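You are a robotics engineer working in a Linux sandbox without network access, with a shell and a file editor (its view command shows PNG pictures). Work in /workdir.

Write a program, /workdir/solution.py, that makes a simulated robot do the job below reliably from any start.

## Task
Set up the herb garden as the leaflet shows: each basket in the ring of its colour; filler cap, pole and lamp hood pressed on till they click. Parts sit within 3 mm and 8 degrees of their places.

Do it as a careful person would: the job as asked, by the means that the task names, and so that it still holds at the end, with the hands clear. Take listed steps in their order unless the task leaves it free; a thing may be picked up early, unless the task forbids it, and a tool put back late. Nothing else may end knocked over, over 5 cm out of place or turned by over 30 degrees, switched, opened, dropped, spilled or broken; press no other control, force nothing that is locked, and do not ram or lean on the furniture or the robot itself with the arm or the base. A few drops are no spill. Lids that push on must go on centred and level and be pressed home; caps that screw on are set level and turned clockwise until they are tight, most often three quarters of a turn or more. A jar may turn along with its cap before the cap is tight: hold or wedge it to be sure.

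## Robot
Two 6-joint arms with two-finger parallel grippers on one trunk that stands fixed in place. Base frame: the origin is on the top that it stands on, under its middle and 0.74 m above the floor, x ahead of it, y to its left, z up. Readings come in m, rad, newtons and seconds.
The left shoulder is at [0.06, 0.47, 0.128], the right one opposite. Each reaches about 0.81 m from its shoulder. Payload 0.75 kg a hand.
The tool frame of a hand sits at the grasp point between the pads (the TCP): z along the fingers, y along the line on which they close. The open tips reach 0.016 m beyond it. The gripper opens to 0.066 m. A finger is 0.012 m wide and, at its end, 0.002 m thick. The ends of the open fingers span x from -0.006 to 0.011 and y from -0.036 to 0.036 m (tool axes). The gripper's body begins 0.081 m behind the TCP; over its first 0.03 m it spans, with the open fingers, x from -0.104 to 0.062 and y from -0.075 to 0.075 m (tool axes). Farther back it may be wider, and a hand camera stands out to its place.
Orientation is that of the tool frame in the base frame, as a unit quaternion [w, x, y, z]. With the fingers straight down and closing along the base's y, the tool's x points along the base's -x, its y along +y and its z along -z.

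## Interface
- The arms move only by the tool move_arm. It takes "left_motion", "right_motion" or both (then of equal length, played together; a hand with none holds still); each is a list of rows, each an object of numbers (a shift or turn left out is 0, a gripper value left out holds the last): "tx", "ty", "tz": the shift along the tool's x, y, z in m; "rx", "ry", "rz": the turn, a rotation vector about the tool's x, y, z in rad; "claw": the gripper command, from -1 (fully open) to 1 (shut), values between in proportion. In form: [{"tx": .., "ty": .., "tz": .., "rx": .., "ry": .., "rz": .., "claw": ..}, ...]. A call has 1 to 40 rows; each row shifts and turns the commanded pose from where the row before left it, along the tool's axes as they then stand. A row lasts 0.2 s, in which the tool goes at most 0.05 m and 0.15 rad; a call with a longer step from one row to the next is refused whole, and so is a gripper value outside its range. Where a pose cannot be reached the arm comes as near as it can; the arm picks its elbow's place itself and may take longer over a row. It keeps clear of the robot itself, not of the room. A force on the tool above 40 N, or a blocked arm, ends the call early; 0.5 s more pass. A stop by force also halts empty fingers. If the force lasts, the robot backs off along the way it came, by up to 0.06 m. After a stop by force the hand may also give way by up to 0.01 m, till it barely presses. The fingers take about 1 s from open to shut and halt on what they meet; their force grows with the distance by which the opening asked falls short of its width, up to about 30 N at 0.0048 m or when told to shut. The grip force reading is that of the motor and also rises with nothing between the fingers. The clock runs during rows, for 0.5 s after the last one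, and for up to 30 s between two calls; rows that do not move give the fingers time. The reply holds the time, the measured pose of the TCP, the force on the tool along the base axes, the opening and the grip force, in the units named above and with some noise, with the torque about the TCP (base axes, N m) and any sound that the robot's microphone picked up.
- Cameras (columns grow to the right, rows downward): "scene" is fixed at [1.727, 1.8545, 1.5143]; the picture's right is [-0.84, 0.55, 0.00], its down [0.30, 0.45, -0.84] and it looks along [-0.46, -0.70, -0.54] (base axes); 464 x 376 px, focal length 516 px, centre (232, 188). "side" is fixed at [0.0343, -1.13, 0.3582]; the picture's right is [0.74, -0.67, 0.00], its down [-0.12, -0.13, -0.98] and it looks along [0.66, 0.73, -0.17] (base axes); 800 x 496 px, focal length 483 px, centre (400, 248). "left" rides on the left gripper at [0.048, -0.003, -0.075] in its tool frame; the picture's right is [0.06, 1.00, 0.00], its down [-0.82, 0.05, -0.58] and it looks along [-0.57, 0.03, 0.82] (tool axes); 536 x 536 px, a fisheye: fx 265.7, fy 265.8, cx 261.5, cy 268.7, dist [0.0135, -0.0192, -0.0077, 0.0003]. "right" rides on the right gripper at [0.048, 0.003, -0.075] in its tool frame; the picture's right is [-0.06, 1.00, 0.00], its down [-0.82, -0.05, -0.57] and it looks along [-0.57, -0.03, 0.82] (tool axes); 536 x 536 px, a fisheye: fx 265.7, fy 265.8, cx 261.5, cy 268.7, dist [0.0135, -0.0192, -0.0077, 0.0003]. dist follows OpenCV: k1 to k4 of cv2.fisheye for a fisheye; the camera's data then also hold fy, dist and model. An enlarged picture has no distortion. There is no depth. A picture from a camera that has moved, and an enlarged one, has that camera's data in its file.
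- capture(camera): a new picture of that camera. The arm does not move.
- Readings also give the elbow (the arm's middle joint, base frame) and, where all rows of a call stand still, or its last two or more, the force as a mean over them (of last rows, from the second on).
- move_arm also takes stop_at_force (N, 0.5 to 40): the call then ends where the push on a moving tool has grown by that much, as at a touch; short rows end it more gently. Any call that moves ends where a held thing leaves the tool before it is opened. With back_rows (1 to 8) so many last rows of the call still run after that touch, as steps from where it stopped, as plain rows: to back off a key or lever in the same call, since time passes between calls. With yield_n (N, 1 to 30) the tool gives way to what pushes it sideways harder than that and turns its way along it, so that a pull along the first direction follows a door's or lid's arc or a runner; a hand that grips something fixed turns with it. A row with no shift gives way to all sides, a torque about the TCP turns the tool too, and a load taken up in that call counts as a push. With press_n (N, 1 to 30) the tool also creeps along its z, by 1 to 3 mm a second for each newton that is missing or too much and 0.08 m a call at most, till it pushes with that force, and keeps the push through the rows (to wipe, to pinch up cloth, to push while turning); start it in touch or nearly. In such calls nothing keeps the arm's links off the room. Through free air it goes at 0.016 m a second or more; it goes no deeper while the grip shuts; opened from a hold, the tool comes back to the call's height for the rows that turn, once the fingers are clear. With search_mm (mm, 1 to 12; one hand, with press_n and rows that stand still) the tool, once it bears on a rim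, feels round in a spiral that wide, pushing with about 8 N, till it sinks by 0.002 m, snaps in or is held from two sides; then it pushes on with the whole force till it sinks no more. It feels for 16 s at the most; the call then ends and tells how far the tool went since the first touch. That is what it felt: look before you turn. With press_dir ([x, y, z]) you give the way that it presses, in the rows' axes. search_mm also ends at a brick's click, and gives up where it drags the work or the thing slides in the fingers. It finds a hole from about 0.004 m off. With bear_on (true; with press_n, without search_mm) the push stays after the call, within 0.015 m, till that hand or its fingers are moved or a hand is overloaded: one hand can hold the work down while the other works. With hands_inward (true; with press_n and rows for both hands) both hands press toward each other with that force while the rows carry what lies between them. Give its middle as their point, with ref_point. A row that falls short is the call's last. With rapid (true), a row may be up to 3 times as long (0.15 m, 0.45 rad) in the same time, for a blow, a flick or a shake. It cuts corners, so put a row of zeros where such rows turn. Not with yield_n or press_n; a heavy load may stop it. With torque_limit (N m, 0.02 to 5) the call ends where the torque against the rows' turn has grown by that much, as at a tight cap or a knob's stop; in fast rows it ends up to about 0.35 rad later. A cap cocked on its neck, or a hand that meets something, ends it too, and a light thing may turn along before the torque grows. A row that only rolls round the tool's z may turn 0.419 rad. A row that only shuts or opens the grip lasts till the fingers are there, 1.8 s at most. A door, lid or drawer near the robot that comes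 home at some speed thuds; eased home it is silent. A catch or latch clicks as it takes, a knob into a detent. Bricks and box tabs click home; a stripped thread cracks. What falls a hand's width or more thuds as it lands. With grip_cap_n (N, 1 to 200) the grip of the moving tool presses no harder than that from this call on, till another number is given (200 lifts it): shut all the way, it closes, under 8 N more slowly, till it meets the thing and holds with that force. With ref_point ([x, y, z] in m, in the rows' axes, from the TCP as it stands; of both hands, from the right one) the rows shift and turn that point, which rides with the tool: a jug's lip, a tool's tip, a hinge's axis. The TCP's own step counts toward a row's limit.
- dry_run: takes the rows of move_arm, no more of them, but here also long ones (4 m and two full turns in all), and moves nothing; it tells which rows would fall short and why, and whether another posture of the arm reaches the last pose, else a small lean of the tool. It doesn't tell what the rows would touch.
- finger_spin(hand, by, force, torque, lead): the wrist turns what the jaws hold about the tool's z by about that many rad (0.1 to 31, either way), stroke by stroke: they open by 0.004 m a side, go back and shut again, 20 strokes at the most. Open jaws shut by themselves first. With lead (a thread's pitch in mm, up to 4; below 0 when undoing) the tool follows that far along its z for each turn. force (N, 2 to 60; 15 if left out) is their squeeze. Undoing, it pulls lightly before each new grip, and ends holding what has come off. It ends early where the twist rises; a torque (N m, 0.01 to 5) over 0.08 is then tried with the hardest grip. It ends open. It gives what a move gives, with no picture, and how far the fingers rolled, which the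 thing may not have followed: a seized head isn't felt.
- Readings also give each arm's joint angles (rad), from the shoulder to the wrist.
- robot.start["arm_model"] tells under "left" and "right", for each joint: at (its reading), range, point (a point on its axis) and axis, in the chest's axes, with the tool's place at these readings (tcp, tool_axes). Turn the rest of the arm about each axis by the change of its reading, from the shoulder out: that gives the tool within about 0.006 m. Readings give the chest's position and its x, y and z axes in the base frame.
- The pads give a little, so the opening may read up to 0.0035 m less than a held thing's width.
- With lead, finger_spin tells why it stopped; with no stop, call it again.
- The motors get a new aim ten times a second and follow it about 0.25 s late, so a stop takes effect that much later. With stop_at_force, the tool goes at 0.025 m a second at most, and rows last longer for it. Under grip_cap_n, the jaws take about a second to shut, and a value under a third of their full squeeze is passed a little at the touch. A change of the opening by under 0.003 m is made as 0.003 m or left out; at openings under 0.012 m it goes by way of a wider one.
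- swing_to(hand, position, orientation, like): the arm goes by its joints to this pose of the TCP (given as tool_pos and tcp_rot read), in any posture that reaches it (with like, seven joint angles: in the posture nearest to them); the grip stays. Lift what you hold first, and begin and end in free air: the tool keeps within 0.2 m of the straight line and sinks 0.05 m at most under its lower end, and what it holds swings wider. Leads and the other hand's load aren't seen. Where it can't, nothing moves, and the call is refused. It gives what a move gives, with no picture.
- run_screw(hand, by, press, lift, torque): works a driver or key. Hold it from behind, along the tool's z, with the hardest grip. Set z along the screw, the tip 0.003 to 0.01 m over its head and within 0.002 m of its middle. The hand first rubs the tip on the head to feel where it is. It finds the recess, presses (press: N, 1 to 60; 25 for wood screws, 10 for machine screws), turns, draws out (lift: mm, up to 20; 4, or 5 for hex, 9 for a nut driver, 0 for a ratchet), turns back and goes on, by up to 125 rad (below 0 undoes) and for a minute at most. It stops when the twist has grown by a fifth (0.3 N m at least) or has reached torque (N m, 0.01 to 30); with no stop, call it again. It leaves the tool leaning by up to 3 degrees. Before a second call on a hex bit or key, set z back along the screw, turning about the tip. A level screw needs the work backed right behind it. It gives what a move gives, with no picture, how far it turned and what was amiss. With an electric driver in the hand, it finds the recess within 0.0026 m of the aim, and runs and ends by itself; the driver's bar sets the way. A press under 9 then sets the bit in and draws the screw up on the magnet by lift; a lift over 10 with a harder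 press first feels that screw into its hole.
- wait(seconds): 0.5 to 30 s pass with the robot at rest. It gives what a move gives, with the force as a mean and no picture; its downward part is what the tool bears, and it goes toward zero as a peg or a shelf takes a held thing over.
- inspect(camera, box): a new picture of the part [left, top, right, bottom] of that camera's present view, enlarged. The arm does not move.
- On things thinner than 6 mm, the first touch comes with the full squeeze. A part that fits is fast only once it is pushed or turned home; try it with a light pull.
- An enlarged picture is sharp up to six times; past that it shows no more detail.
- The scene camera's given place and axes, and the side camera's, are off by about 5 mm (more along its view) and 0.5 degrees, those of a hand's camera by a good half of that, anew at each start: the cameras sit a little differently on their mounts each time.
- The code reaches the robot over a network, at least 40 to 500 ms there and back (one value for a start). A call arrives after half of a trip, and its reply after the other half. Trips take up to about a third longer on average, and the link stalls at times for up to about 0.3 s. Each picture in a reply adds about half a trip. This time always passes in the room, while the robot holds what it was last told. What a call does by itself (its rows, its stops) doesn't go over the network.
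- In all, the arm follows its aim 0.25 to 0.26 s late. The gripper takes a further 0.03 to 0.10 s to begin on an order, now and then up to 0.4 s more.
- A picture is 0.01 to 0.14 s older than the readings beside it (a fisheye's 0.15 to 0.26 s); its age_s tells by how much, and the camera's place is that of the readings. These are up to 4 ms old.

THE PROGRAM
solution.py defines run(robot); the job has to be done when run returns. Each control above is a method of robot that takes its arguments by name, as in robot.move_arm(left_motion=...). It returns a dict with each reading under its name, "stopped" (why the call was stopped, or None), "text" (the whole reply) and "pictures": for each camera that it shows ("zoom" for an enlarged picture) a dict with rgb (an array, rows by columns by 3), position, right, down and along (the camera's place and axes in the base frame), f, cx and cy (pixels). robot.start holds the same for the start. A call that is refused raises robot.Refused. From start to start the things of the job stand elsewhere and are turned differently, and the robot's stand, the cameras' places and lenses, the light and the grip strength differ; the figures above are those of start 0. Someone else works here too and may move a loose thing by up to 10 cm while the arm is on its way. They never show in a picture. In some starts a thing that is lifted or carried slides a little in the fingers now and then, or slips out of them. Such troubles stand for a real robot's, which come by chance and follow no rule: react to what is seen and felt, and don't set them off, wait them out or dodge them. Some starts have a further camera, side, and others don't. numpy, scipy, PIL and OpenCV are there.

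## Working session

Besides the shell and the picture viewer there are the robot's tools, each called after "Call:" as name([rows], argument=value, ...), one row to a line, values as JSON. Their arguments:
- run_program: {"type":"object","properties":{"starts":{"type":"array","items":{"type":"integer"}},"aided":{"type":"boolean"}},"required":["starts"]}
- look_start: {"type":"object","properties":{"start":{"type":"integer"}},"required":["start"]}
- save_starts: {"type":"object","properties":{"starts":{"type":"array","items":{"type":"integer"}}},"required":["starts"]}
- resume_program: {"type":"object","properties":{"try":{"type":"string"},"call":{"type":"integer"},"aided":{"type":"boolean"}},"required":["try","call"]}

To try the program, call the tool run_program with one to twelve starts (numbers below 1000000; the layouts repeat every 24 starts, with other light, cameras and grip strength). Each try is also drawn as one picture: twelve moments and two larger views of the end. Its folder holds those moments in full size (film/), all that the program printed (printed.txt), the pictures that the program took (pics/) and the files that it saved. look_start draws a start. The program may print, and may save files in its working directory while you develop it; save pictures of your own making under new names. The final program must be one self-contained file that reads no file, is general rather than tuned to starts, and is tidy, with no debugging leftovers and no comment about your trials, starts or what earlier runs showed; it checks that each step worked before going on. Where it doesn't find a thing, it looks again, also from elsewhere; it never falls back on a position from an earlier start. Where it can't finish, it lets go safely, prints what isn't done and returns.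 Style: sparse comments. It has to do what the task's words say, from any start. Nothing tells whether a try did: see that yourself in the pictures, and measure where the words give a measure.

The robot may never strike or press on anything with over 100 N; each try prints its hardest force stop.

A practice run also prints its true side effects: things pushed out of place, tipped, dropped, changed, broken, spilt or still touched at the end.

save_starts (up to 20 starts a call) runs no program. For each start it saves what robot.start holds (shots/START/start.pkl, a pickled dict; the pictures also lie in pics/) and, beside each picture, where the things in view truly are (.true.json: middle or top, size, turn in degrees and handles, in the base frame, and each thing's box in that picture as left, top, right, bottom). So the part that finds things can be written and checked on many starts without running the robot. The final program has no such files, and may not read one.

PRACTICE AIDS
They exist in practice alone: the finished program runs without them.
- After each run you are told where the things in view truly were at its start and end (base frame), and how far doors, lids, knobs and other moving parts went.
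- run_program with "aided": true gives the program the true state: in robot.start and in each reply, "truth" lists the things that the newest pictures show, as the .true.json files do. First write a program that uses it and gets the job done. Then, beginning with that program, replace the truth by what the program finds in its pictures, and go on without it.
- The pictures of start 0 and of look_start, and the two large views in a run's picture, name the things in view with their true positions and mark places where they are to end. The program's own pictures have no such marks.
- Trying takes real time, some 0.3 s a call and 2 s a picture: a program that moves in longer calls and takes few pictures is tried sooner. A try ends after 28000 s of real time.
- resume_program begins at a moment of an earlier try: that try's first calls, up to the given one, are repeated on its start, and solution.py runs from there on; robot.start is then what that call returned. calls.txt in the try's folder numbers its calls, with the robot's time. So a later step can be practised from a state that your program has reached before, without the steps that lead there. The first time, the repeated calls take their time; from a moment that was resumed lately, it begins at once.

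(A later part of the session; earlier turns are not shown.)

```bash
cd /workdir && ls && cat src/p1_geom.py
```

```text
build.py
cal8.py
calfit.py
eng.py
expl.py
kin.py
lib.py
m_deck.py
m_fing.py
m_tank.py
mont.py
off.py
pics
runs
shots
solution.py
src
start0
sv0.pkl
sv1.pkl
truth.py
vis0.py
"""Sets up the herb garden: pump, deck, baskets, cones, domes, filler cap, pole, hood.

The hand cameras do all the finding. Parts are located by fitting their outlines,
and the same fits calibrate both arms. Poses are 4x4 matrices, in metres.
"""
import itertools

import cv2
import numpy as np
from scipy.spatial.transform import Rotation

PI = np.pi
EX, EY, EZ = np.eye(3)


# ---------------------------------------------------------------- poses

def turn(axis, angle):
    angle = np.asarray(angle, float)
    i, j = (axis + 1) % 3, (axis + 2) % 3
    T = np.zeros(angle.shape + (4, 4)) + np.eye(4)
    T[..., i, i] = T[..., j, j] = np.cos(angle)
    T[..., j, i] = np.sin(angle)
    T[..., i, j] = -np.sin(angle)
    return T


def shift(*p):
    p = np.asarray(p if len(p) == 3 else p[0], float)
    T = np.zeros(p.shape[:-1] + (4, 4)) + np.eye(4)
    T[..., :3, 3] = p
    return T


def flat(x, y, z, yaw=0.0):
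    return shift(x, y, z) @ turn(2, yaw)


def twist(v):
    v = np.asarray(v, float)
    T = shift(v[..., :3])
    T[..., :3, :3] = Rotation.from_rotvec(v[..., 3:].reshape(-1, 3).copy()).as_matrix().reshape(T.shape[:-2] + (3, 3))
    return T


def untwist(T):
    w = Rotation.from_matrix(T[..., :3, :3].reshape(-1, 3, 3)).as_rotvec()
    return np.concatenate([T[..., :3, 3], w.reshape(T.shape[:-2] + (3,))], -1)


def blend(A, B, f):
    return A @ twist(f * untwist(inv(A) @ B))


inv = np.linalg.inv
norm = np.linalg.norm


def apply(T, P):
    return np.asarray(P, float) @ np.swapaxes(T[..., :3, :3], -1, -2) + (T[..., None, :3, 3] if T.ndim > 2 else T[:3, 3])


def unit(v):
    return v / (norm(v, axis=-1, keepdims=True) + 1e-12)


def wrap(a):
    return (a + PI) % (2 * PI) - PI


def yaw_of(T):
    return np.arctan2(T[1, 0] - T[0, 1], T[0, 0] + T[1, 1])


def lean_of(T):
    return np.arccos(np.clip(T[2, 2], -1, 1))


def levelled(T, z=None):
    return flat(T[0, 3], T[1, 3], T[2, 3] if z is None else z, yaw_of(T))


def raised(T, dz):
    return shift(0, 0, dz) @ T


def pointing(heading, tilt=0.0):
    """Fingers down, their tips swung out by tilt toward the heading."""
    return turn(2, heading) @ turn(1, PI - tilt)


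# ---------------------------------------------------------------- arm geometry

UPPER, FORE, HAND, CRANK = 0.3059, 0.3, 0.1998, 0.196
SIDE = {"left": -1, "right": 1}
SHOULDER = {"left": np.array([0.06, 0.47, 0.128]), "right": np.array([0.06, -0.47, 0.128])}
LOWEST = np.array([-3.0, -1.75, 0.30, -2.9, 0.15, -2.95])
HIGHEST = np.array([3.0, 1.19, 3.0, 2.9, 2.15, 2.95])


def forward(side, q):
    s = SIDE[side]
    a, b, c, d, e, f = np.moveaxis(q, -1, 0)
    return (shift(SHOULDER[side]) @ turn(2, s * a) @ turn(1, b + CRANK) @ shift(0, 0, UPPER) @ turn(1, c - CRANK)
            @ shift(0, 0, FORE) @ turn(2, s * d) @ turn(1, e) @ turn(2, s * f) @ shift(0, 0, HAND))


def backward(side, T):
    """Joint angles for a tool pose; out of reach, the arm is stretched toward it."""
    s = SIDE[side]
    w = T[:3, 3] - HAND * T[:3, 2] - SHOULDER[side]
    d = min(norm(w), UPPER + FORE - 1e-6)
    heading, slope = np.arctan2(w[1], w[0]), np.arctan2(np.hypot(w[0], w[1]), w[2])
    b = slope - np.arccos((UPPER ** 2 + d * d - FORE ** 2) / (2 * UPPER * d)) - CRANK
    c = slope + np.arccos((FORE ** 2 + d * d - UPPER ** 2) / (2 * FORE * d)) - b
    M = inv(turn(2, heading) @ turn(1, b + c)) @ T
    return np.array([s * heading, b, c, s * np.arctan2(M[1, 2], M[0, 2]),
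                     np.arccos(np.clip(M[2, 2], -1, 1)), s * np.arctan2(M[2, 1], -M[2, 0])])


def levers(q):
    """Horizontal spans of the upper arm, the forearm and the hand."""
    b, c, d, e = (q[..., i] for i in (1, 2, 3, 4))
    hand = np.sin(b + c) * np.cos(e) + np.cos(b + c) * np.sin(e) * np.cos(d)
    return UPPER * np.sin(b + CRANK), FORE * np.sin(b + c), HAND * hand
```

```bash
cd /workdir && cat src/p2_vision.py src/p3_models.py
```

```text
# ---------------------------------------------------------------- edge fitting

ANY = np.zeros(3)
BRIGHT = np.ones(3) / 3
PALE = np.array([-1.0, 0.0, 1.0])


def edges(points, along, outward, tint):
    """Edge samples: place, direction, outer side and the colour weights that are higher inside."""
    return np.stack([np.broadcast_to(a, np.shape(points)) for a in (points, along, outward, tint)], 1).astype(float)


def line(a, b, outward, tint, n, trim=0.06):
    a, b = np.array(a, float), np.array(b, float)
    return edges(a + np.linspace(trim, 1 - trim, n)[:, None] * (b - a), unit(b - a), outward, tint)


def circle(centre, radius, tint, n, out=1):
    a = 2 * PI * (np.arange(n) + 0.5) / n
    d = np.stack([np.cos(a), np.sin(a), 0 * a], 1)
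    return edges(centre + radius * d, np.cross(EZ, d), out * d, tint)


def frame(centre, half_x, half_y, tint, n, out=1):
    sides = [(s * EX * half_x, EY * half_y) for s in (-1, 1)] + [(s * EY * half_y, EX * half_x) for s in (-1, 1)]
    return np.concatenate([line(centre + c - u, centre + c + u, out * unit(c), tint, n, 0.15) for c, u in sides])


def lathe(*profile, n=40):
    a = 2 * PI * np.arange(n) / n
    return np.concatenate([np.stack([r * np.cos(a), r * np.sin(a), z + 0 * a], 1) for r, z in profile])


def block(half_x, y0, y1, z0, z1, corner=0.0, bevel=0.0):
    """A box with rounded upright corners and rounded top and bottom edges."""
    arc = np.linspace(0, PI / 2, 5)
    return np.unique([(sx * (half_x - corner + (corner - bevel * (1 - np.cos(b))) * np.cos(a)),
                       y + sy * (-corner + (corner - bevel * (1 - np.cos(b))) * np.sin(a)),
                       z - sz * bevel * (1 - np.sin(b)))
                      for sx in (-1, 1) for sy, y in ((-1, y0), (1, y1)) for sz, z in ((-1, z0), (1, z1))
                      for a in arc for b in arc], axis=0)


def rim(solid, eye):
    """The corners of a convex solid's outline from the eye, and the outward normals between them."""
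    d = unit(solid - eye)
    axis = unit(d.min(0) + d.max(0))
    u = unit(np.cross(axis, EX if abs(axis[0]) < 0.8 else EY))
    xy = np.stack([d @ u, d @ np.cross(axis, u)], 1) / np.maximum(d @ axis, 0.05)[:, None]
    a = solid[cv2.convexHull(xy.astype(np.float32), returnPoints=False)[:, 0]]
    n = unit(np.cross(np.roll(a, -1, 0) - a, a - eye))
    return a, n * -np.sign((n @ d.mean(0)).sum())


def covered(points, solids, eye, margin=0.008):
    d = unit(points - eye)
    hidden = np.zeros(d.shape[:-1], bool)
    for solid in solids:
        hidden |= (d @ rim(solid, eye)[1].T).max(-1) < margin
    return hidden


def outline(solids, eye, tint, n):
    """The outer contour of several convex solids."""
    rims = [rim(s, eye) for s in solids]
    spans = [norm(unit(np.roll(a, -1, 0) - eye) - unit(a - eye), axis=1) for a, _ in rims]
    step = sum(s.sum() for s in spans) / n
    out = []
    for k, ((a, normal), span) in enumerate(zip(rims, spans)):
        at, ends = np.arange(step / 2, span.sum(), step), np.cumsum(span)
        i = np.searchsorted(ends, at)
        along = (np.roll(a, -1, 0) - a)[i]
        points = a[i] + along * (1 - (ends[i] - at) / span[i])[:, None]
        free = ~covered(points, solids[:k] + solids[k + 1:], eye, 0.004)
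        out.append(edges(points, unit(along), normal[i], tint)[free])
    return np.concatenate(out)


class Shot:
    """A picture of a hand camera. Points are given in the camera's frame."""

    def __init__(self, picture):
        self.rgb = picture["rgb"].astype(np.float32)
        axes = np.array([picture["right"], picture["down"], picture["along"]]).T
        self.read = shift(picture["position"])
        self.read[:3, :3] = Rotation.from_matrix(axes).as_matrix()
        self.dist = picture.get("dist")
        self.focal = np.array([picture["f"], picture.get("fy", picture["f"])])
        self.centre = np.array([picture["cx"], picture["cy"]])
        self.blockers = []

    def pixels(self, P):
        if self.dist is None:
            return self.centre + self.focal * P[..., :2] / np.maximum(P[..., 2:], 1e-3)
        r = np.hypot(P[..., 0], P[..., 1]) + 1e-12
        t = np.arctan2(r, P[..., 2])
        bend = 1 + sum(k * np.minimum(t * t, 1.5) ** (i + 1) for i, k in enumerate(self.dist))
        return self.centre + self.focal * P[..., :2] * (t * bend / r)[..., None]

    def sample(self, uv):
        grid = (uv.reshape(-1, uv.shape[-2], 2) - 0.5).astype(np.float32)
        parts = [cv2.remap(self.rgb, grid[i:i + 30000], None, cv2.INTER_LINEAR) for i in range(0, len(grid), 30000)]
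        return np.concatenate(parts).reshape(uv.shape[:-1] + (3,))

    def shows(self, P, blockers=()):
        uv = self.pixels(P)
        ok = (uv > 5).all(-1) & (uv < np.array(self.rgb.shape[1::-1]) - 5).all(-1) & (unit(P)[..., 2] > 0.49)
        return ok & ~covered(P, self.blockers + list(blockers), np.zeros(3))

    def normals(self, T, e):
        P = apply(T, e[:, 0])
        uv = self.pixels(P)
        along = unit(self.pixels(apply(T, e[:, 0] + 1e-4 * e[:, 1])) - uv)
        normal = along[..., ::-1] * [1, -1]
        outward = self.pixels(apply(T, e[:, 0] + 1e-4 * e[:, 2])) - uv
        return uv, along, normal * np.where((normal * outward).sum(-1, keepdims=True) < 0, -1, 1)

    def measure(self, T, e, span, faint=4.0):
        """For each edge sample the strongest edge within span pixels across it."""
        uv, along, normal = self.normals(T, e)
        k = np.arange(-span - 2, span + 2.1, 0.5)
        at = uv[:, None] + k[:, None] * normal[:, None]
        s = sum(self.sample(at + a * along[:, None]) for a in (-1.5, -0.5, 0.5, 1.5)) / 4
        g = contrast((s[:, :-4] + s[:, 1:-3] - s[:, 3:-1] - s[:, 4:]) / 2, e[:, None, 3])
        k = k[3:-3]
        peak = (g[:, 1:-1] >= g[:, :-2]) & (g[:, 1:-1] > g[:, 2:]) & (g[:, 1:-1] > faint)
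        i = np.argmax(np.sqrt(np.abs(g[:, 1:-1])) * peak * np.exp(-0.6 * (k / span) ** 2), 1)
        rows = np.arange(len(e))
        a, b, c = g[rows, i], g[rows, i + 1], g[rows, i + 2]
        off = k[i] + 0.25 * np.clip((a - c) / np.minimum(a - 2 * b + c, -1e-6), -1, 1)
        return uv + off[:, None] * normal, normal, peak[rows, i]


def contrast(step, tint):
    return np.where(tint.any(-1), (step * tint).sum(-1), norm(step, axis=-1) / 1.7)


class Fit:
    """Fits a model's edges to a shot, from a guess with the given covariance, in the model's frame."""

    def __init__(self, shot, model, guess, cov, spans=(5, 3, 2), blockers=(), start=None):
        self.T = guess if start is None else start
        self.support, self.count = 0.0, 0
        firm = inv(cov)
        nudges = twist(np.vstack([np.zeros(6), 1e-5 * np.eye(6)]))
        for span in spans:
            e = model(inv(self.T)[:3, 3])
            e = e[shot.shows(apply(self.T, e[:, 0]), blockers)]
            if len(e) < 8:
                self.support, self.count = 0.0, 0
                return
            found, normal, ok = shot.measure(self.T, e, span)
            for _ in range(4):
                r = ((shot.pixels(apply(self.T @ nudges, e[:, 0])) - found) * normal).sum(-1)
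                r, J = r[0], (r[1:] - r[0]).T / 1e-5
                w = ok / (1 + (r / (0.3 * span)) ** 2) ** 2 / (0.5 * span) ** 2
                self.H, self.g = J.T @ (J * w[:, None]), J.T @ (w * r)
                step = -np.linalg.solve(self.H + firm, self.g - firm @ untwist(inv(self.T) @ guess))
                self.T, self.g = self.T @ twist(step), self.g + self.H @ step
            self.count = len(e)
            self.support = np.mean(ok & (np.abs(r + J @ step) < 1.0))
            self.cov = inv(self.H + firm)


def scan(shot, model, poses, gap=2.5, blockers=()):
    """How well the model's edges show at each of many nearby poses."""
    e = model(inv(poses[len(poses) // 2])[:3, 3])
    uv, _, normal = shot.normals(poses, e)
    g = contrast(shot.sample(uv - gap * normal) - shot.sample(uv + gap * normal), e[:, 3])
    seen = shot.shows(apply(poses, e[:, 0]), blockers)
    return (np.clip(g / 25, -0.5, 1) * seen).sum(1) / (0.75 * seen.sum(1) + 0.25 * len(e))


def spread(*sigmas):
    return np.diag(np.square(sigmas))


def carried(cov, T):
    """A pose covariance of frame A, seen in frame B = A @ T."""
    R, p = T[:3, :3], T[:3, 3]
    M = np.block([[R.T, R.T @ np.cross(np.eye(3), p).T], [np.zeros((3, 3)), R.T]])
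    return M @ cov @ M.T


# ---------------------------------------------------------------- calibration

SHOT_NOISE = spread(*[0.0003] * 3, *[0.0015] * 3)


class Survey:
    """Finds each arm's joint offsets, bending and camera mount from sightings of things at rest."""

    PER_ARM = [0.035, 0.02, 0.02, 0.07, 0.05, 0.05] + [0.0025] * 3 + [0.007] * 3 + [0.015] * 3 + [0.0015] * 3 + [0.003] * 2

    def __init__(self, mounts):
        self.mounts = mounts
        self.sigma = np.array(self.PER_ARM * 2)
        self.x = np.zeros(len(self.sigma))
        self.cov = np.diag(self.sigma ** 2)
        self.marks, self.sightings = [], []

    def own(self, side, x=None):
        n = len(self.PER_ARM)
        start = n * (side == "right")
        return (self.x if x is None else x)[..., start:start + n]

    def offsets(self, side, q, x=None):
        a = self.own(side, x)
        upper, fore, hand = levers(q)
        load = np.stack([0 * fore, upper + fore - 0.45, fore - 0.28, 0 * fore, hand, 0 * fore], -1)
        return a[..., :6] + a[..., [12, 12, 13, 13, 14, 14]] * load

    def footing(self, side, x=None):
        a = self.own(side, x)
        return shift(SHOULDER[side] + a[..., 15:18]) @ turn(0, a[..., 18]) @ turn(1, a[..., 19]) @ shift(-SHOULDER[side])

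    def tool(self, side, q, x=None):
        return self.footing(side, x) @ forward(side, q + self.offsets(side, q, x))

    def mount(self, side, x=None):
        return self.mounts[side] @ twist(self.own(side, x)[..., 6:12])

    def camera(self, shot):
        return self.tool(shot.side, shot.q) @ self.mount(shot.side)

    def joints(self, side, T):
        q = backward(side, inv(self.footing(side)) @ T)
        return q - self.offsets(side, q - self.offsets(side, q))

    def add_mark(self, T, reach=0.05, yaw=0.3):
        self.marks.append((len(self.x), T))
        self.sigma = np.r_[self.sigma, reach, reach, yaw]
        self.x = np.r_[self.x, 0, 0, 0]
        self.cov = np.pad(self.cov, (0, 3))
        self.cov[-3:, -3:] = spread(reach, reach, yaw)
        return len(self.marks) - 1

    def mark(self, mark, x=None):
        i, T = self.marks[mark]
        a = (self.x if x is None else x)[..., i:i + 3]
        return T @ shift(a * [1, 1, 0]) @ turn(2, a[..., 2])

    def view(self, side, q, mark, x):
        """A mark's pose in the camera's frame; mark None is the tool itself."""
        seen = np.eye(4) if mark is None else inv(self.tool(side, q, x)) @ self.mark(mark, x)
        return inv(self.mount(side, x)) @ seen

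    def linear(self, side, q, mark, T=None):
        views = self.view(side, q, mark, self.x + np.vstack([0 * self.x, 1e-6 * np.eye(len(self.x))]))
        r = untwist(inv(views[0] if T is None else T) @ views)
        return views[0], r[0], (r[1:] - r[0]).T / 1e-6

    def expect(self, shot, mark):
        T, _, J = self.linear(shot.side, shot.q, mark)
        return T, J @ self.cov @ J.T + carried(SHOT_NOISE, T)

    def add(self, shot, mark, fit):
        noise = carried(SHOT_NOISE, fit.T) * (0.05 if mark is None else 1)
        soften = inv(np.eye(6) + fit.H @ noise)
        self.sightings.append((shot.side, shot.q, mark, fit.T, soften @ fit.H, soften @ fit.g))
        self.solve()

    def solve(self):
        for _ in range(3):
            H, g = np.diag(self.sigma ** -2), self.x / self.sigma ** 2
            for side, q, mark, T, firm, pull in self.sightings:
                _, r, J = self.linear(side, q, mark, T)
                H += J.T @ firm @ J
                g += J.T @ (firm @ r + pull)
            self.cov = inv(H)
            self.x = self.x - self.cov @ g


# ---------------------------------------------------------------- the parts

TRAY = 0.004
HUES = {"green": (-0.6, 1, -0.4), "yellow": (0.5, 0.5, -1), "red": (1, -0.5, -0.5),
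        "purple": (0.45, -1, 0.55), "blue": (-1, 0, 1)}
RINGS = {"green": (-0.09, -0.0283, 0), "yellow": (0, -0.0283, 0), "red": (0.09, -0.0283, 0),
         "purple": (-0.045, 0.0298, 0), "blue": (0.045, 0.0298, 0)}
FILLER = np.array([0.11, 0.034, 0])
SOCKET = np.array([0, 0.077, 0.075])

TANK = [block(0.135, -0.0625, 0.0625, 0, 0.075, 0.007), block(0.0165, 0.0645, 0.0895, 0, 0.075)]


def finger_edges(gap):
    e = []
    for s in (-1, 1):
        y = s * gap / 2
        e += [line((-0.0015, y, 0.0154), (-0.0124, y, -0.05), (-1, -s, 0), -BRIGHT, 24, 0.03),
              line((-0.0015, y, 0.0154), (0.0083, y, 0.0154), (0, -s, 1), -BRIGHT, 10, 0.15),
              line((0.0083, y + s * 0.0018, 0.0154), (0.0174, y + s * 0.0105, -0.02), (1, s, 0), -BRIGHT, 20, 0.05)]
    return np.concatenate(e)


def finger_solids(gap):
    blade = [(-0.0015, 0, 0.0154), (0.0083, 0, 0.0154), (0.0083, 0.002, 0.0154), (-0.0015, 0.002, 0.0154),
             (-0.014, 0, -0.06), (-0.014, 0.02, -0.06), (0.025, 0, -0.05), (0.025, 0.019, -0.05)]
    knuckle = [(x, y, z) for x, z in ((0.023, -0.04), (0.031, -0.048), (0.031, -0.06), (-0.005, -0.075))
               for y in (0, 0.024)]
    return [(np.array(p) + [0, gap / 2, 0]) * [1, s, 1] for s in (-1, 1) for p in (blade, knuckle)]


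def tank_edges(eye):
    e = [outline(TANK, eye, PALE, 200), frame(SOCKET, 0.0125, 0.0085, -BRIGHT, 5)]
    return np.concatenate(e)


def deck_edges(eye):
    e = [circle(FILLER, 0.0097, ANY, 12)]
    for colour, at in RINGS.items():
        e += [circle(at, 0.0291, HUES[colour], 36), circle(at, 0.0153, HUES[colour], 18, -1)]
    return np.concatenate(e)
```

```bash
cd /workdir && cat off.py cal8.py mont.py truth.py build.py; cat solution.py | tail -120
```

```text
from lib import *
import pickle,json,glob
from PIL import Image
np.set_printoptions(linewidth=200,suppress=True)
def show(ims,cols,out='/tmp/m.png'):
    h=max(i.shape[0] for i in ims);w=max(i.shape[1] for i in ims);rows=-(-len(ims)//cols)
    m=np.zeros((rows*h,cols*w,3),np.uint8)
    for k,i in enumerate(ims): m[k//cols*h:k//cols*h+i.shape[0],k%cols*w:k%cols*w+i.shape[1]]=i
    cv2.imwrite(out,m[...,::-1])
def load(run): return pickle.load(open(f'/workdir/runs/{run}/log.pkl','rb'))
def rpose(r,h):
    q=r[h+'_tcp_rot'];T=shift(r[h+'_tool_pos']);T[:3,:3]=Rotation.from_quat([*q[1:],q[0]]).as_matrix();return T
def mounts(s):
    st=pickle.load(open(f'/workdir/shots/{s%24}/start.pkl','rb'))
    return {h:inv(rpose(st,h))@Shot(st['pictures'][h]).read for h in SIDE}
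def mkshot(pic,h,sv,gap=.066):
    s=Shot(pic);s.side=h;s.q=backward(h,s.read@inv(sv.mounts[h]));s.gap=gap
    s.blockers=[apply(inv(sv.mount(h)),f) for f in finger_solids(gap)];return s
def pic(path):
    c=json.load(open(path+'.json'));c={k:np.array(v) if isinstance(v,list) else v for k,v in c.items()};c['rgb']=np.array(Image.open(path+'.png').convert('RGB'));return c
def draw(sh,T,e,scale=1,im=None,col=(255,0,255),all=False,gamma=1):
    if im is None: im=cv2.resize((255*(np.clip(sh.rgb,0,255)/255)**gamma).astype(np.uint8),None,fx=scale,fy=scale,interpolation=cv2.INTER_CUBIC)
    if callable(e): e=e(inv(T)[:3,3])
    P=apply(T,e[:,0] if e.ndim==3 else e)
    if not all: P=P[sh.shows(P)]
    for u in sh.pixels(P)*scale:
        if abs(u).max()<5000: cv2.circle(im,(int(u[0]*16-8),int(u[1]*16-8)),14,col,-1,cv2.LINE_AA,4)
    return im
def rect(sh,T,w,h,res,step=.01,gamma=1):
    "plane z=0 of T (camera frame)"
    A,B=np.meshgrid(np.arange(-w/2,w/2,res)+res/2,np.arange(h/2,-h/2,-res)-res/2)
    im=(255*(np.clip(sh.sample(sh.pixels(apply(T,np.stack([A,B,0*A],-1)))),0,255)/255)**gamma).astype(np.uint8)
    H,W=im.shape[:2]
    for k in range(-40,41):
        if not step: break
        x=int(round(W/2+k*step/res));y=int(round(H/2+k*step/res));col=(255,0,0) if k%5==0 else (0,255,255)
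        if 0<=x<W: im[::6,x]=col
        if 0<=y<H: im[y,::6]=col
    return im
from off import *
import time
def grid(r,n): g=np.linspace(-r,r,n); return shift([(a,b,0) for a in g for b in g])
def sight(sv,s,mark,model):
    T,cov=sv.expect(s,mark); start=None
    sd=np.sqrt(cov[0,0]+cov[1,1])
    if sd>.004:
        P=T@grid(min(3*sd,.05),25); start=P[scan(s,model,P,5).argmax()]
    f=Fit(s,model,T,cov,(16,10,6,3,2) if sd>.004 else (5,3,2),start=start)
    return f
for k,D,K in((0,flat(.422,-.233,.016,np.radians(94)),flat(.483,.097,0,np.radians(138))),(1,flat(.405,-.225,.016,np.radians(90)),flat(.502,.09,0,np.radians(147)))):
    L=load(f'008_start{k}');sv=Survey(mounts(k));d=sv.add_mark(D);t=sv.add_mark(K@shift(0,-.0135,0))
    C=[e for e in L if e['kind']=='cap'];R=C[:22];Lf=C[25:41]
    for e in (R[1],R[2],Lf[-1],Lf[-2]):
        s=mkshot(e['pic'],e['h'],sv);s.blockers=[];T,cov=sv.expect(s,None);m=lambda eye:finger_edges(.066)
        g=np.linspace(-.006,.006,13);P=T@shift(list(itertools.product(g,g,g)));f=Fit(s,m,T,cov,(6,4,3,2),start=P[scan(s,m,P).argmax()]);sv.add(s,None,f);print('fing',f.support)
    t0=time.time();ims=[]
    for E_,mk,model in((R,d,deck_edges),(Lf[3:]+Lf[:3],t,tank_edges),(Lf,d,deck_edges)):
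        out=[]
        for e in E_:
            s=mkshot(e['pic'],e['h'],sv);T0,_=sv.expect(s,mk);f=sight(sv,s,mk,model)
            out.append((round(f.support,2),round(norm(untwist(inv(T0)@f.T)[:3])*1e3,1)))
            if f.support>.6 and f.count>60: sv.add(s,mk,f)
            if mk==t and len(ims)<3:
                im=draw(s,f.T,model)
                for b in s.blockers: draw(s,np.eye(4),outline([b],np.zeros(3),ANY,80),im=im,col=(0,255,0),all=True)
                ims.append(im)
        print(np.array(out).T)
    for h in SIDE: a=sv.own(h);print(h,np.degrees(a[:6]).round(2),(a[6:]*1e3).round(1))
    print(untwist(inv(D)@sv.mark(d)).round(4),untwist(inv(K@shift(0,-.0135,0))@sv.mark(t)).round(4),time.time()-t0)
    pickle.dump(sv,open(f'/workdir/sv{k}.pkl','wb'))
show(ims,3)
import sys
from PIL import Image, ImageDraw
def mont(files,out='/tmp/m.png',cols=2,size=None,label=True):
    ims=[Image.open(f).convert('RGB') for f in files]
    if size: ims=[i.resize((size,int(i.height*size/i.width)),Image.LANCZOS) for i in ims]
    w=max(i.width for i in ims);h=max(i.height for i in ims)
    rows=(len(ims)+cols-1)//cols
    m=Image.new('RGB',(w*cols,h*rows))
    for k,i in enumerate(ims):
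        if label: ImageDraw.Draw(i).text((2,2),files[k].split('/')[-1],fill=(255,255,0))
        m.paste(i,((k%cols)*w,(k//cols)*h))
    m.save(out)
if __name__=='__main__':
    mont(sys.argv[3:],cols=int(sys.argv[1]),size=int(sys.argv[2]) or None)
import json,glob,sys
def things(s):
    out={}
    for f in glob.glob(f'shots/{s}/pics/*.true.json'):
        d=json.load(open(f))
        for t in d['things']:
            out[(t['name'],tuple(t['centre']))]=t
        for k in d:
            if k not in('things','time_s'): print('extra',k,d[k])
    return list(out.values())
if __name__=='__main__':
    for s in sys.argv[1:]:
        print('start',s)
        for t in sorted(things(s),key=lambda t:t['name']):
            print('  ',t['name'],t['centre'],t['size'],t['yaw'],t['tilt'],t['foot_top_z'],{k:v for k,v in t.items() if k not in('name','centre','size','yaw','tilt','foot_top_z','box')})
import glob,sys
parts=[open(f).read() for f in sorted(glob.glob('/workdir/src/p*.py'))]
open('/workdir/lib.py','w').write(''.join(parts))
extra=''.join(open(f).read() for f in sys.argv[1:])
open('/workdir/solution.py','w').write(''.join(parts)+extra)
import numpy as np
from scipy.spatial.transform import Rotation as Rot
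def rx(a):
    c,s=np.cos(a),np.sin(a); return np.array([[1,0,0],[0,c,-s],[0,s,c]])
def ry(a):
    c,s=np.cos(a),np.sin(a); return np.array([[c,0,s],[0,1,0],[-s,0,c]])
def rz(a):
    c,s=np.cos(a),np.sin(a); return np.array([[c,-s,0],[s,c,0],[0,0,1]])
DOWN=np.diag([-1.,1,-1])
L1,L2,L3,A0=0.3059,0.3,0.1998,0.196
SH={'left':np.array([.06,.47,.128]),'right':np.array([.06,-.47,.128])}
SG={'left':-1,'right':1}
def fk(h,q):
    s=SG[h]
    R=rz(s*q[0]); e=SH[h]+R@ry(q[1]+A0)@[0,0,L1]
    R=R@ry(q[1]+q[3]); w=e+R@[0,0,L2]
    R=R@rz(s*q[4])@ry(q[5])@rz(s*q[6])
    return w+R[:,2]*L3,R,e,w
def ik(h,p,R):
    s=SG[h]; w=np.asarray(p)-R[:,2]*L3-SH[h]
    d=np.linalg.norm(w)
    if d>L1+L2-1e-4: return None
    hd=np.arctan2(w[1],w[0]); el=np.arctan2(np.hypot(w[0],w[1]),w[2])
    a=np.arccos((L1*L1+d*d-L2*L2)/(2*L1*d)); b=np.arccos((L2*L2+d*d-L1*L1)/(2*L2*d))
    q2=el-a-A0; q4=el+b-q2
    M=(rz(hd)@ry(q2+q4)).T@R
    q6=np.arccos(np.clip(M[2,2],-1,1)); q5=np.arctan2(M[1,2],M[0,2]); q7=np.arctan2(M[2,1],-M[2,0])
    return np.array([s*hd,q2,0,q4,s*q5,q6,s*q7])
def quat(R):
    q=Rot.from_matrix(R).as_quat(); return [float(q[3]),float(q[0]),float(q[1]),float(q[2])]
def mat(q):
    return Rot.from_quat([q[1],q[2],q[3],q[0]]).as_matrix()
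def look(campos,target,up=(0,0,1)):
    "tool pose such that the camera looks at target"
    a=np.array(target,float)-campos; a/=np.linalg.norm(a)
    r=np.cross(a,up); r/=np.linalg.norm(r); d=np.cross(a,r)
    Rc=np.array([[0,1,0],[-.818,0,-.575],[-.575,0,.818]]).T
    R=np.array([r,d,a]).T@Rc.T
    R=Rot.from_matrix(R).as_matrix()
    return np.array(campos)-R@[.048,0,-.076],R
def project(c,P):
    d=np.atleast_2d(P)-c['position']
    x,y,z=d@c['right'],d@c['down'],d@c['along']
    if 'dist' in c and c['dist'] is not None:
        r=np.hypot(x,y)+1e-12; t=np.arctan2(r,z); k=c['dist']
        td=t*(1+k[0]*t**2+k[1]*t**4+k[2]*t**6+k[3]*t**8)
        return np.stack([c['cx']+c['f']*td*x/r,c['cy']+c['fy']*td*y/r],-1)
    return np.stack([c['cx']+c['f']*x/z,c['cy']+c['f']*y/z],-1)
def ray(c,uv):
    uv=np.atleast_2d(uv).astype(float)
    x=(uv[:,0]-c['cx'])/c['f']; y=(uv[:,1]-c['cy'])/c.get('fy',c['f'])
    if 'dist' in c and c['dist'] is not None:
        td=np.hypot(x,y)+1e-12; t=td.copy(); k=c['dist']
        for _ in range(10): t=td/(1+k[0]*t**2+k[1]*t**4+k[2]*t**6+k[3]*t**8)
        x,y,z=x/td*np.sin(t),y/td*np.sin(t),np.cos(t)
    else: z=np.ones_like(x)
    d=np.outer(x,c['right'])+np.outer(y,c['down'])+np.outer(z,c['along'])
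    return d/np.linalg.norm(d,axis=1)[:,None]
def onz(c,uv,z):
    d=ray(c,uv); return c['position']+d*((z-c['position'][2])/d[:,2])[:,None]
import pickle
class X:
    def __init__(s,robot):
        s.r=robot; s.c=dict(robot.start['pictures']); s.log=[]; s.cmd={}; s.last=robot.start
    def note(s,kind,h,r,**k):
        d={a:b for a,b in r.items() if a not in('pictures','arm_model')}
        if 'clock' in r: s.last=r
        s.log.append(dict(kind=kind,h=h,cmd=s.cmd.get(h),r=d,**k)); return r
    def save(s): pickle.dump(s.log,open('log.pkl','wb'))
    def sw(s,h,p,R):
        q=ik(h,p,R)
        if q is None: print('no ik',p); return
        try: r=s.r.swing_to(hand=h,position=[float(x) for x in p],orientation=quat(R),like=[float(x) for x in q])
        except s.r.Refused as e: print('refused',p,q,e); return
        s.cmd[h]=(np.array(p,float),R); return s.note('swing',h,r)
    def mv(s,h,p,R=None,claw=None,step=.03,hold=0,**kw):
        p0,R0=s.cmd[h]; p=np.array(p,float); R=R0 if R is None else R
        rv=Rot.from_matrix(R0.T@R).as_rotvec()
        n=int(max(1,np.ceil(np.linalg.norm(p-p0)/step-1e-9),np.ceil(np.linalg.norm(rv)/.14)))
        rows=[]
        for i in range(n):
            Ri=R0@Rot.from_rotvec(rv*i/n).as_matrix(); t=Ri.T@(p-p0)/n
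            row=dict(zip(('tx','ty','tz','rx','ry','rz'),map(float,[*t,*(rv/n)])))
            if claw is not None: row['claw']=claw
            rows.append(row)
        rows+=[{'tx':0.}]*hold
        r=s.r.move_arm(**{h+'_motion':rows},**kw); s.cmd[h]=(p,R)
        if r['stopped']: print('STOP',r['stopped'])
        return s.note('move',h,r)
    def rel(s,h,d,**k): return s.mv(h,s.cmd[h][0]+d,**k)
    def cap(s,h):
        r=s.r.capture(camera=h); s.c[h]=r['pictures'][h]; s.note('cap',h,r,pic=s.c[h],read={a:b for a,b in s.last.items() if a not in('pictures','arm_model')})
    def zoom(s,h,P,size):
        c=s.c[h]; u,v=project(c,P)[0]; w=size/2/np.linalg.norm(np.array(P)-c['position'])*c['f']
        return s.box(h,[u-w,v-w,u+w,v+w])
    def box(s,h,b):
        H,W=s.c[h]['rgb'].shape[:2]
        try: r=s.r.inspect(camera=h,box=[int(max(0,b[0])),int(max(0,b[1])),int(min(W,b[2])),int(min(H,b[3]))])
        except s.r.Refused as e: print('refused zoom',e); return
        s.note('zoom',h,r,pic=r['pictures']['zoom'])
def tilted(h,p,t,dy=0.):
    d=np.array(p)-SH[h]; return rz(np.arctan2(d[1],d[0])+dy)@ry(-t)@DOWN
V=[('left', [0.4, 0.45, 0.27], None, []), ('left', [0.45, 0.72, 0.27], None, []), ('left', [0.5701239876614198, 0.6400187792819656, 0.06716268556460153], [[-0.00019070008179061958, 0.9996945469074159, -0.02471389319906895], [0.8878004588772214, -0.011204787481571587, -0.46009216245757517], [-0.4602285398048167, -0.022028745335787983, -0.8875271407275708]], [([0.5901039873024136, 0.5362342020037447, 0.00507169018373654], 0.07), ([0.5206291439545543, 0.5367160347273835, 0.01822516801345196], 0.07), ([0.5268397012936242, 0.5276805476569015, 0.15779518252565755], 0.07), ([0.5956526278211453, 0.46028980152630256, -9.170254931990807e-05], 0.09), ([0.48881525488792554, 0.4640084154049406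, 0.00490306026283803], 0.09)]), ('left', [0.3575973260669311, 0.5772796235585873, 0.06176984565677593], [[-0.001453807549360459, 0.9994773749130432, -0.03229339685665509], [0.7934742553866191, -0.018500911634665353, -0.6083225479195529], [-0.6086020805766769, -0.026508362937350604, -0.7930326690698951]], [([0.3340416428689249, 0.39234664674713343, 0.0069186792004617935], 0.11), ([0.39757782443157286, 0.44858799118975984, 0.006664105588155746], 0.12)]), ('left', [0.47523486503076195, 0.5934780197074593, 0.1577297470313872], [[-0.6825596899699415, 0.6660849701498548, 0.3007375636141992], [0.6347515589964138, 0.7442594533937353, -0.20776988324990883], [-0.3622191711930218, 0.04907829025674733, -0.930799974992326]], [([0.522769828793642, 0.5305566690486798, 0.15951883944959183], 0.06), ([0.5878089653645011, 0.537630479875941, 0.007466638168264629], 0.08)]), ('left', [0.45, 0.65, 0.27], None, []), ('left', [0.47919069636770767, 0.5588057132651957, 0.25963170702214844], [[-0.7589344482846351, 0.3250811570042082, -0.5642169304156884], [0.2067413680715062, 0.941932063344008, 0.2646166940546678], [0.6174759185059919, 0.08417974462603814, -0.7820724139489108]], [([0.5290945544461655, 0.5346380190423805, 0.18081278391486225], 0.06), ([0.5985514651917059, 0.5480181837711112, 0.02113589535074331], 0.11), ([0.5000342728222205, 0.4715379022264838, 0.025732561804635692], 0.11)]), ('left', [0.35, 0.42, 0.25], None, []), ('left', [0.31203910085446734, 0.40209933423498717, 0.058142168907497516], [[-0.8629599533607445, 0.2859302272446828, 0.4165861544067754], [0.2784361171067459, 0.9571053031706598, -0.08014216950593571], [-0.4216318863489102, 0.04683314841438263, -0.9055568500229327]], [([0.3493122675576238, 0.38656386735176096, 0.020793693816308002], 0.07), ([0.41916919203427083, 0.38226102034251364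, 0.022016645278570453], 0.23)]), ('left', [0.33, 0.35, 0.2], None, []), ('left', [0.45317830520003294, 0.3529588971156402, 0.0907021389197287], [[-0.6095145011652003, -0.7398156245559755, 0.28489456739676344], [-0.6832213886420879, 0.6724758448909737, 0.28457823553488465], [-0.40212013997226503, -0.021191500678885575, -0.9153416374926155]], [([0.5134134721186452, 0.4600556124303253, 0.03275962260535376], 0.08), ([0.5430990066251233, 0.30466720559207067, 0.02512993969360909], 0.08)]), ('left', [0.35, 0.35, 0.25], None, []), ('right', [0.38, -0.45, 0.2], None, []), ('right', [0.4475121843682085, -0.2332206150691378, 0.06965628214950129], [[-0.8476642222755105, -0.3055533641545178, 0.43370786011774165], [-0.22918931252745833, 0.94817920816315, 0.22006464557100622], [-0.478474268166267, 0.08713972034014256, -0.8737671565364521]], [([0.5167509006244455, -0.18174413510957263, 0.028980972107285972], 0.07), ([0.5174366385464164, -0.2469854605582258, 0.027532104547674983], 0.07)]), ('right', [0.45101168949072734, -0.22745122689604616, 0.1090388763130263], [[-0.8144389718542449, -0.4305205010676253, -0.3890260393411743], [-0.4460326395797111, 0.8933352438578404, -0.05483636121232195], [0.371138849427752, 0.128857441546593, -0.9195932330131136]], [([0.5094450828133374, -0.1635287720301405, 0.050977398988854825], 0.07), ([0.5131713449031785, -0.22816761087455906, 0.043365862765260194], 0.07)]), ('right', [0.38, -0.45, 0.2], None, []), ('right', [0.41859033341278395, -0.4159667215697702, 0.05905623520723058], [[-0.07955548965548266, -0.982449220530535, 0.16871411661334293], [-0.6579570831506748, 0.17889778648146873, 0.7314971351440052], [-0.7488413722528506, -0.052812035285293886, -0.66064172448574]], [([0.3903936647985241, -0.3685808118359119, 0.02920100381208309], 0.06), ([0.4200749146835218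, -0.23671796852942922, 0.04970012477846324], 0.1), ([0.5007501015627882, -0.3671859112526834, 0.03361814282482653], 0.06)])]

def run(robot):
    x=X(robot)
    for h,p,R,zs in V:
        if x.sw(h,p,DOWN if R is None else np.array(R)) is None or not zs: continue
        robot.wait(seconds=1); x.cap(h)
        for P,w in zs: x.zoom(h,P,w)
    x.save()
```

Call:
run_program(starts=[0])

```text
start 0: the program ran to its end; ended at 64 s after 52 calls; force stops 0; side effects: none; picture: runs/009_start0/film.png
truly, at the start (base frame, m): herb garden tank middle [0.483, 0.097, 0.038], turned 138.0 degrees; water pump middle [0.5, 0.461, 0.025], turned -176.0 degrees; grow deck middle [0.422, -0.233, 0.018], turned 94.0 degrees; green seed basket middle [0.626, -0.22, 0.026], turned 94.0 degrees; peat cone middle [0.63, -0.277, 0.029], turned 94.0 degrees; sprouting dome middle [0.612, 0.309, 0.021], turned 92.0 degrees; yellow seed basket middle [0.555, -0.282, 0.026], turned 94.0 degrees; peat cone middle [0.583, -0.164, 0.029], turned -58.0 degrees; sprouting dome middle [0.609, 0.384, 0.021], turned 92.0 degrees; red seed basket middle [0.633, -0.335, 0.026], turned 94.0 degrees; peat cone middle [0.559, -0.34, 0.029], turned 94.0 degrees; sprouting dome middle [0.607, 0.459, 0.021], turned 92.0 degrees; purple seed basket middle [0.619, -0.104, 0.026], turned 94.0 degrees; peat cone middle [0.519, -0.237, 0.029], turned 109.0 degrees; sprouting dome middle [0.537, 0.307, 0.021], turned 92.0 degrees; blue seed basket middle [0.514, -0.172, 0.026], turned -57.0 degrees
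truly, at the end (base frame, m): herb garden tank middle [0.483, 0.097, 0.038], turned 138.0 degrees; water pump middle [0.5, 0.461, 0.025], turned -176.0 degrees; grow deck middle [0.422, -0.233, 0.018], turned 94.0 degrees; green seed basket middle [0.626, -0.22, 0.026], turned 94.0 degrees; peat cone middle [0.63, -0.277, 0.029], turned 94.0 degrees; sprouting dome middle [0.612, 0.309, 0.021], turned 92.0 degrees; yellow seed basket middle [0.555, -0.282, 0.026], turned 94.0 degrees; peat cone middle [0.583, -0.164, 0.029], turned -58.0 degrees; sprouting dome middle [0.609, 0.384, 0.021], turned 92.0 degrees; red seed basket middle [0.633, -0.335, 0.026], turned 94.0 degrees; peat cone middle [0.559, -0.34, 0.029], turned 94.0 degrees; sprouting dome middle [0.607, 0.459, 0.021], turned 92.0 degrees; purple seed basket middle [0.619, -0.104, 0.026], turned 94.0 degrees; peat cone middle [0.519, -0.237, 0.029], turned 109.0 degrees; sprouting dome middle [0.537, 0.307, 0.021], turned 92.0 degrees; blue seed basket middle [0.514, -0.172, 0.026], turned -57.0 degrees
no ik [0.47919069636770767, 0.5588057132651957, 0.25963170702214844]
```

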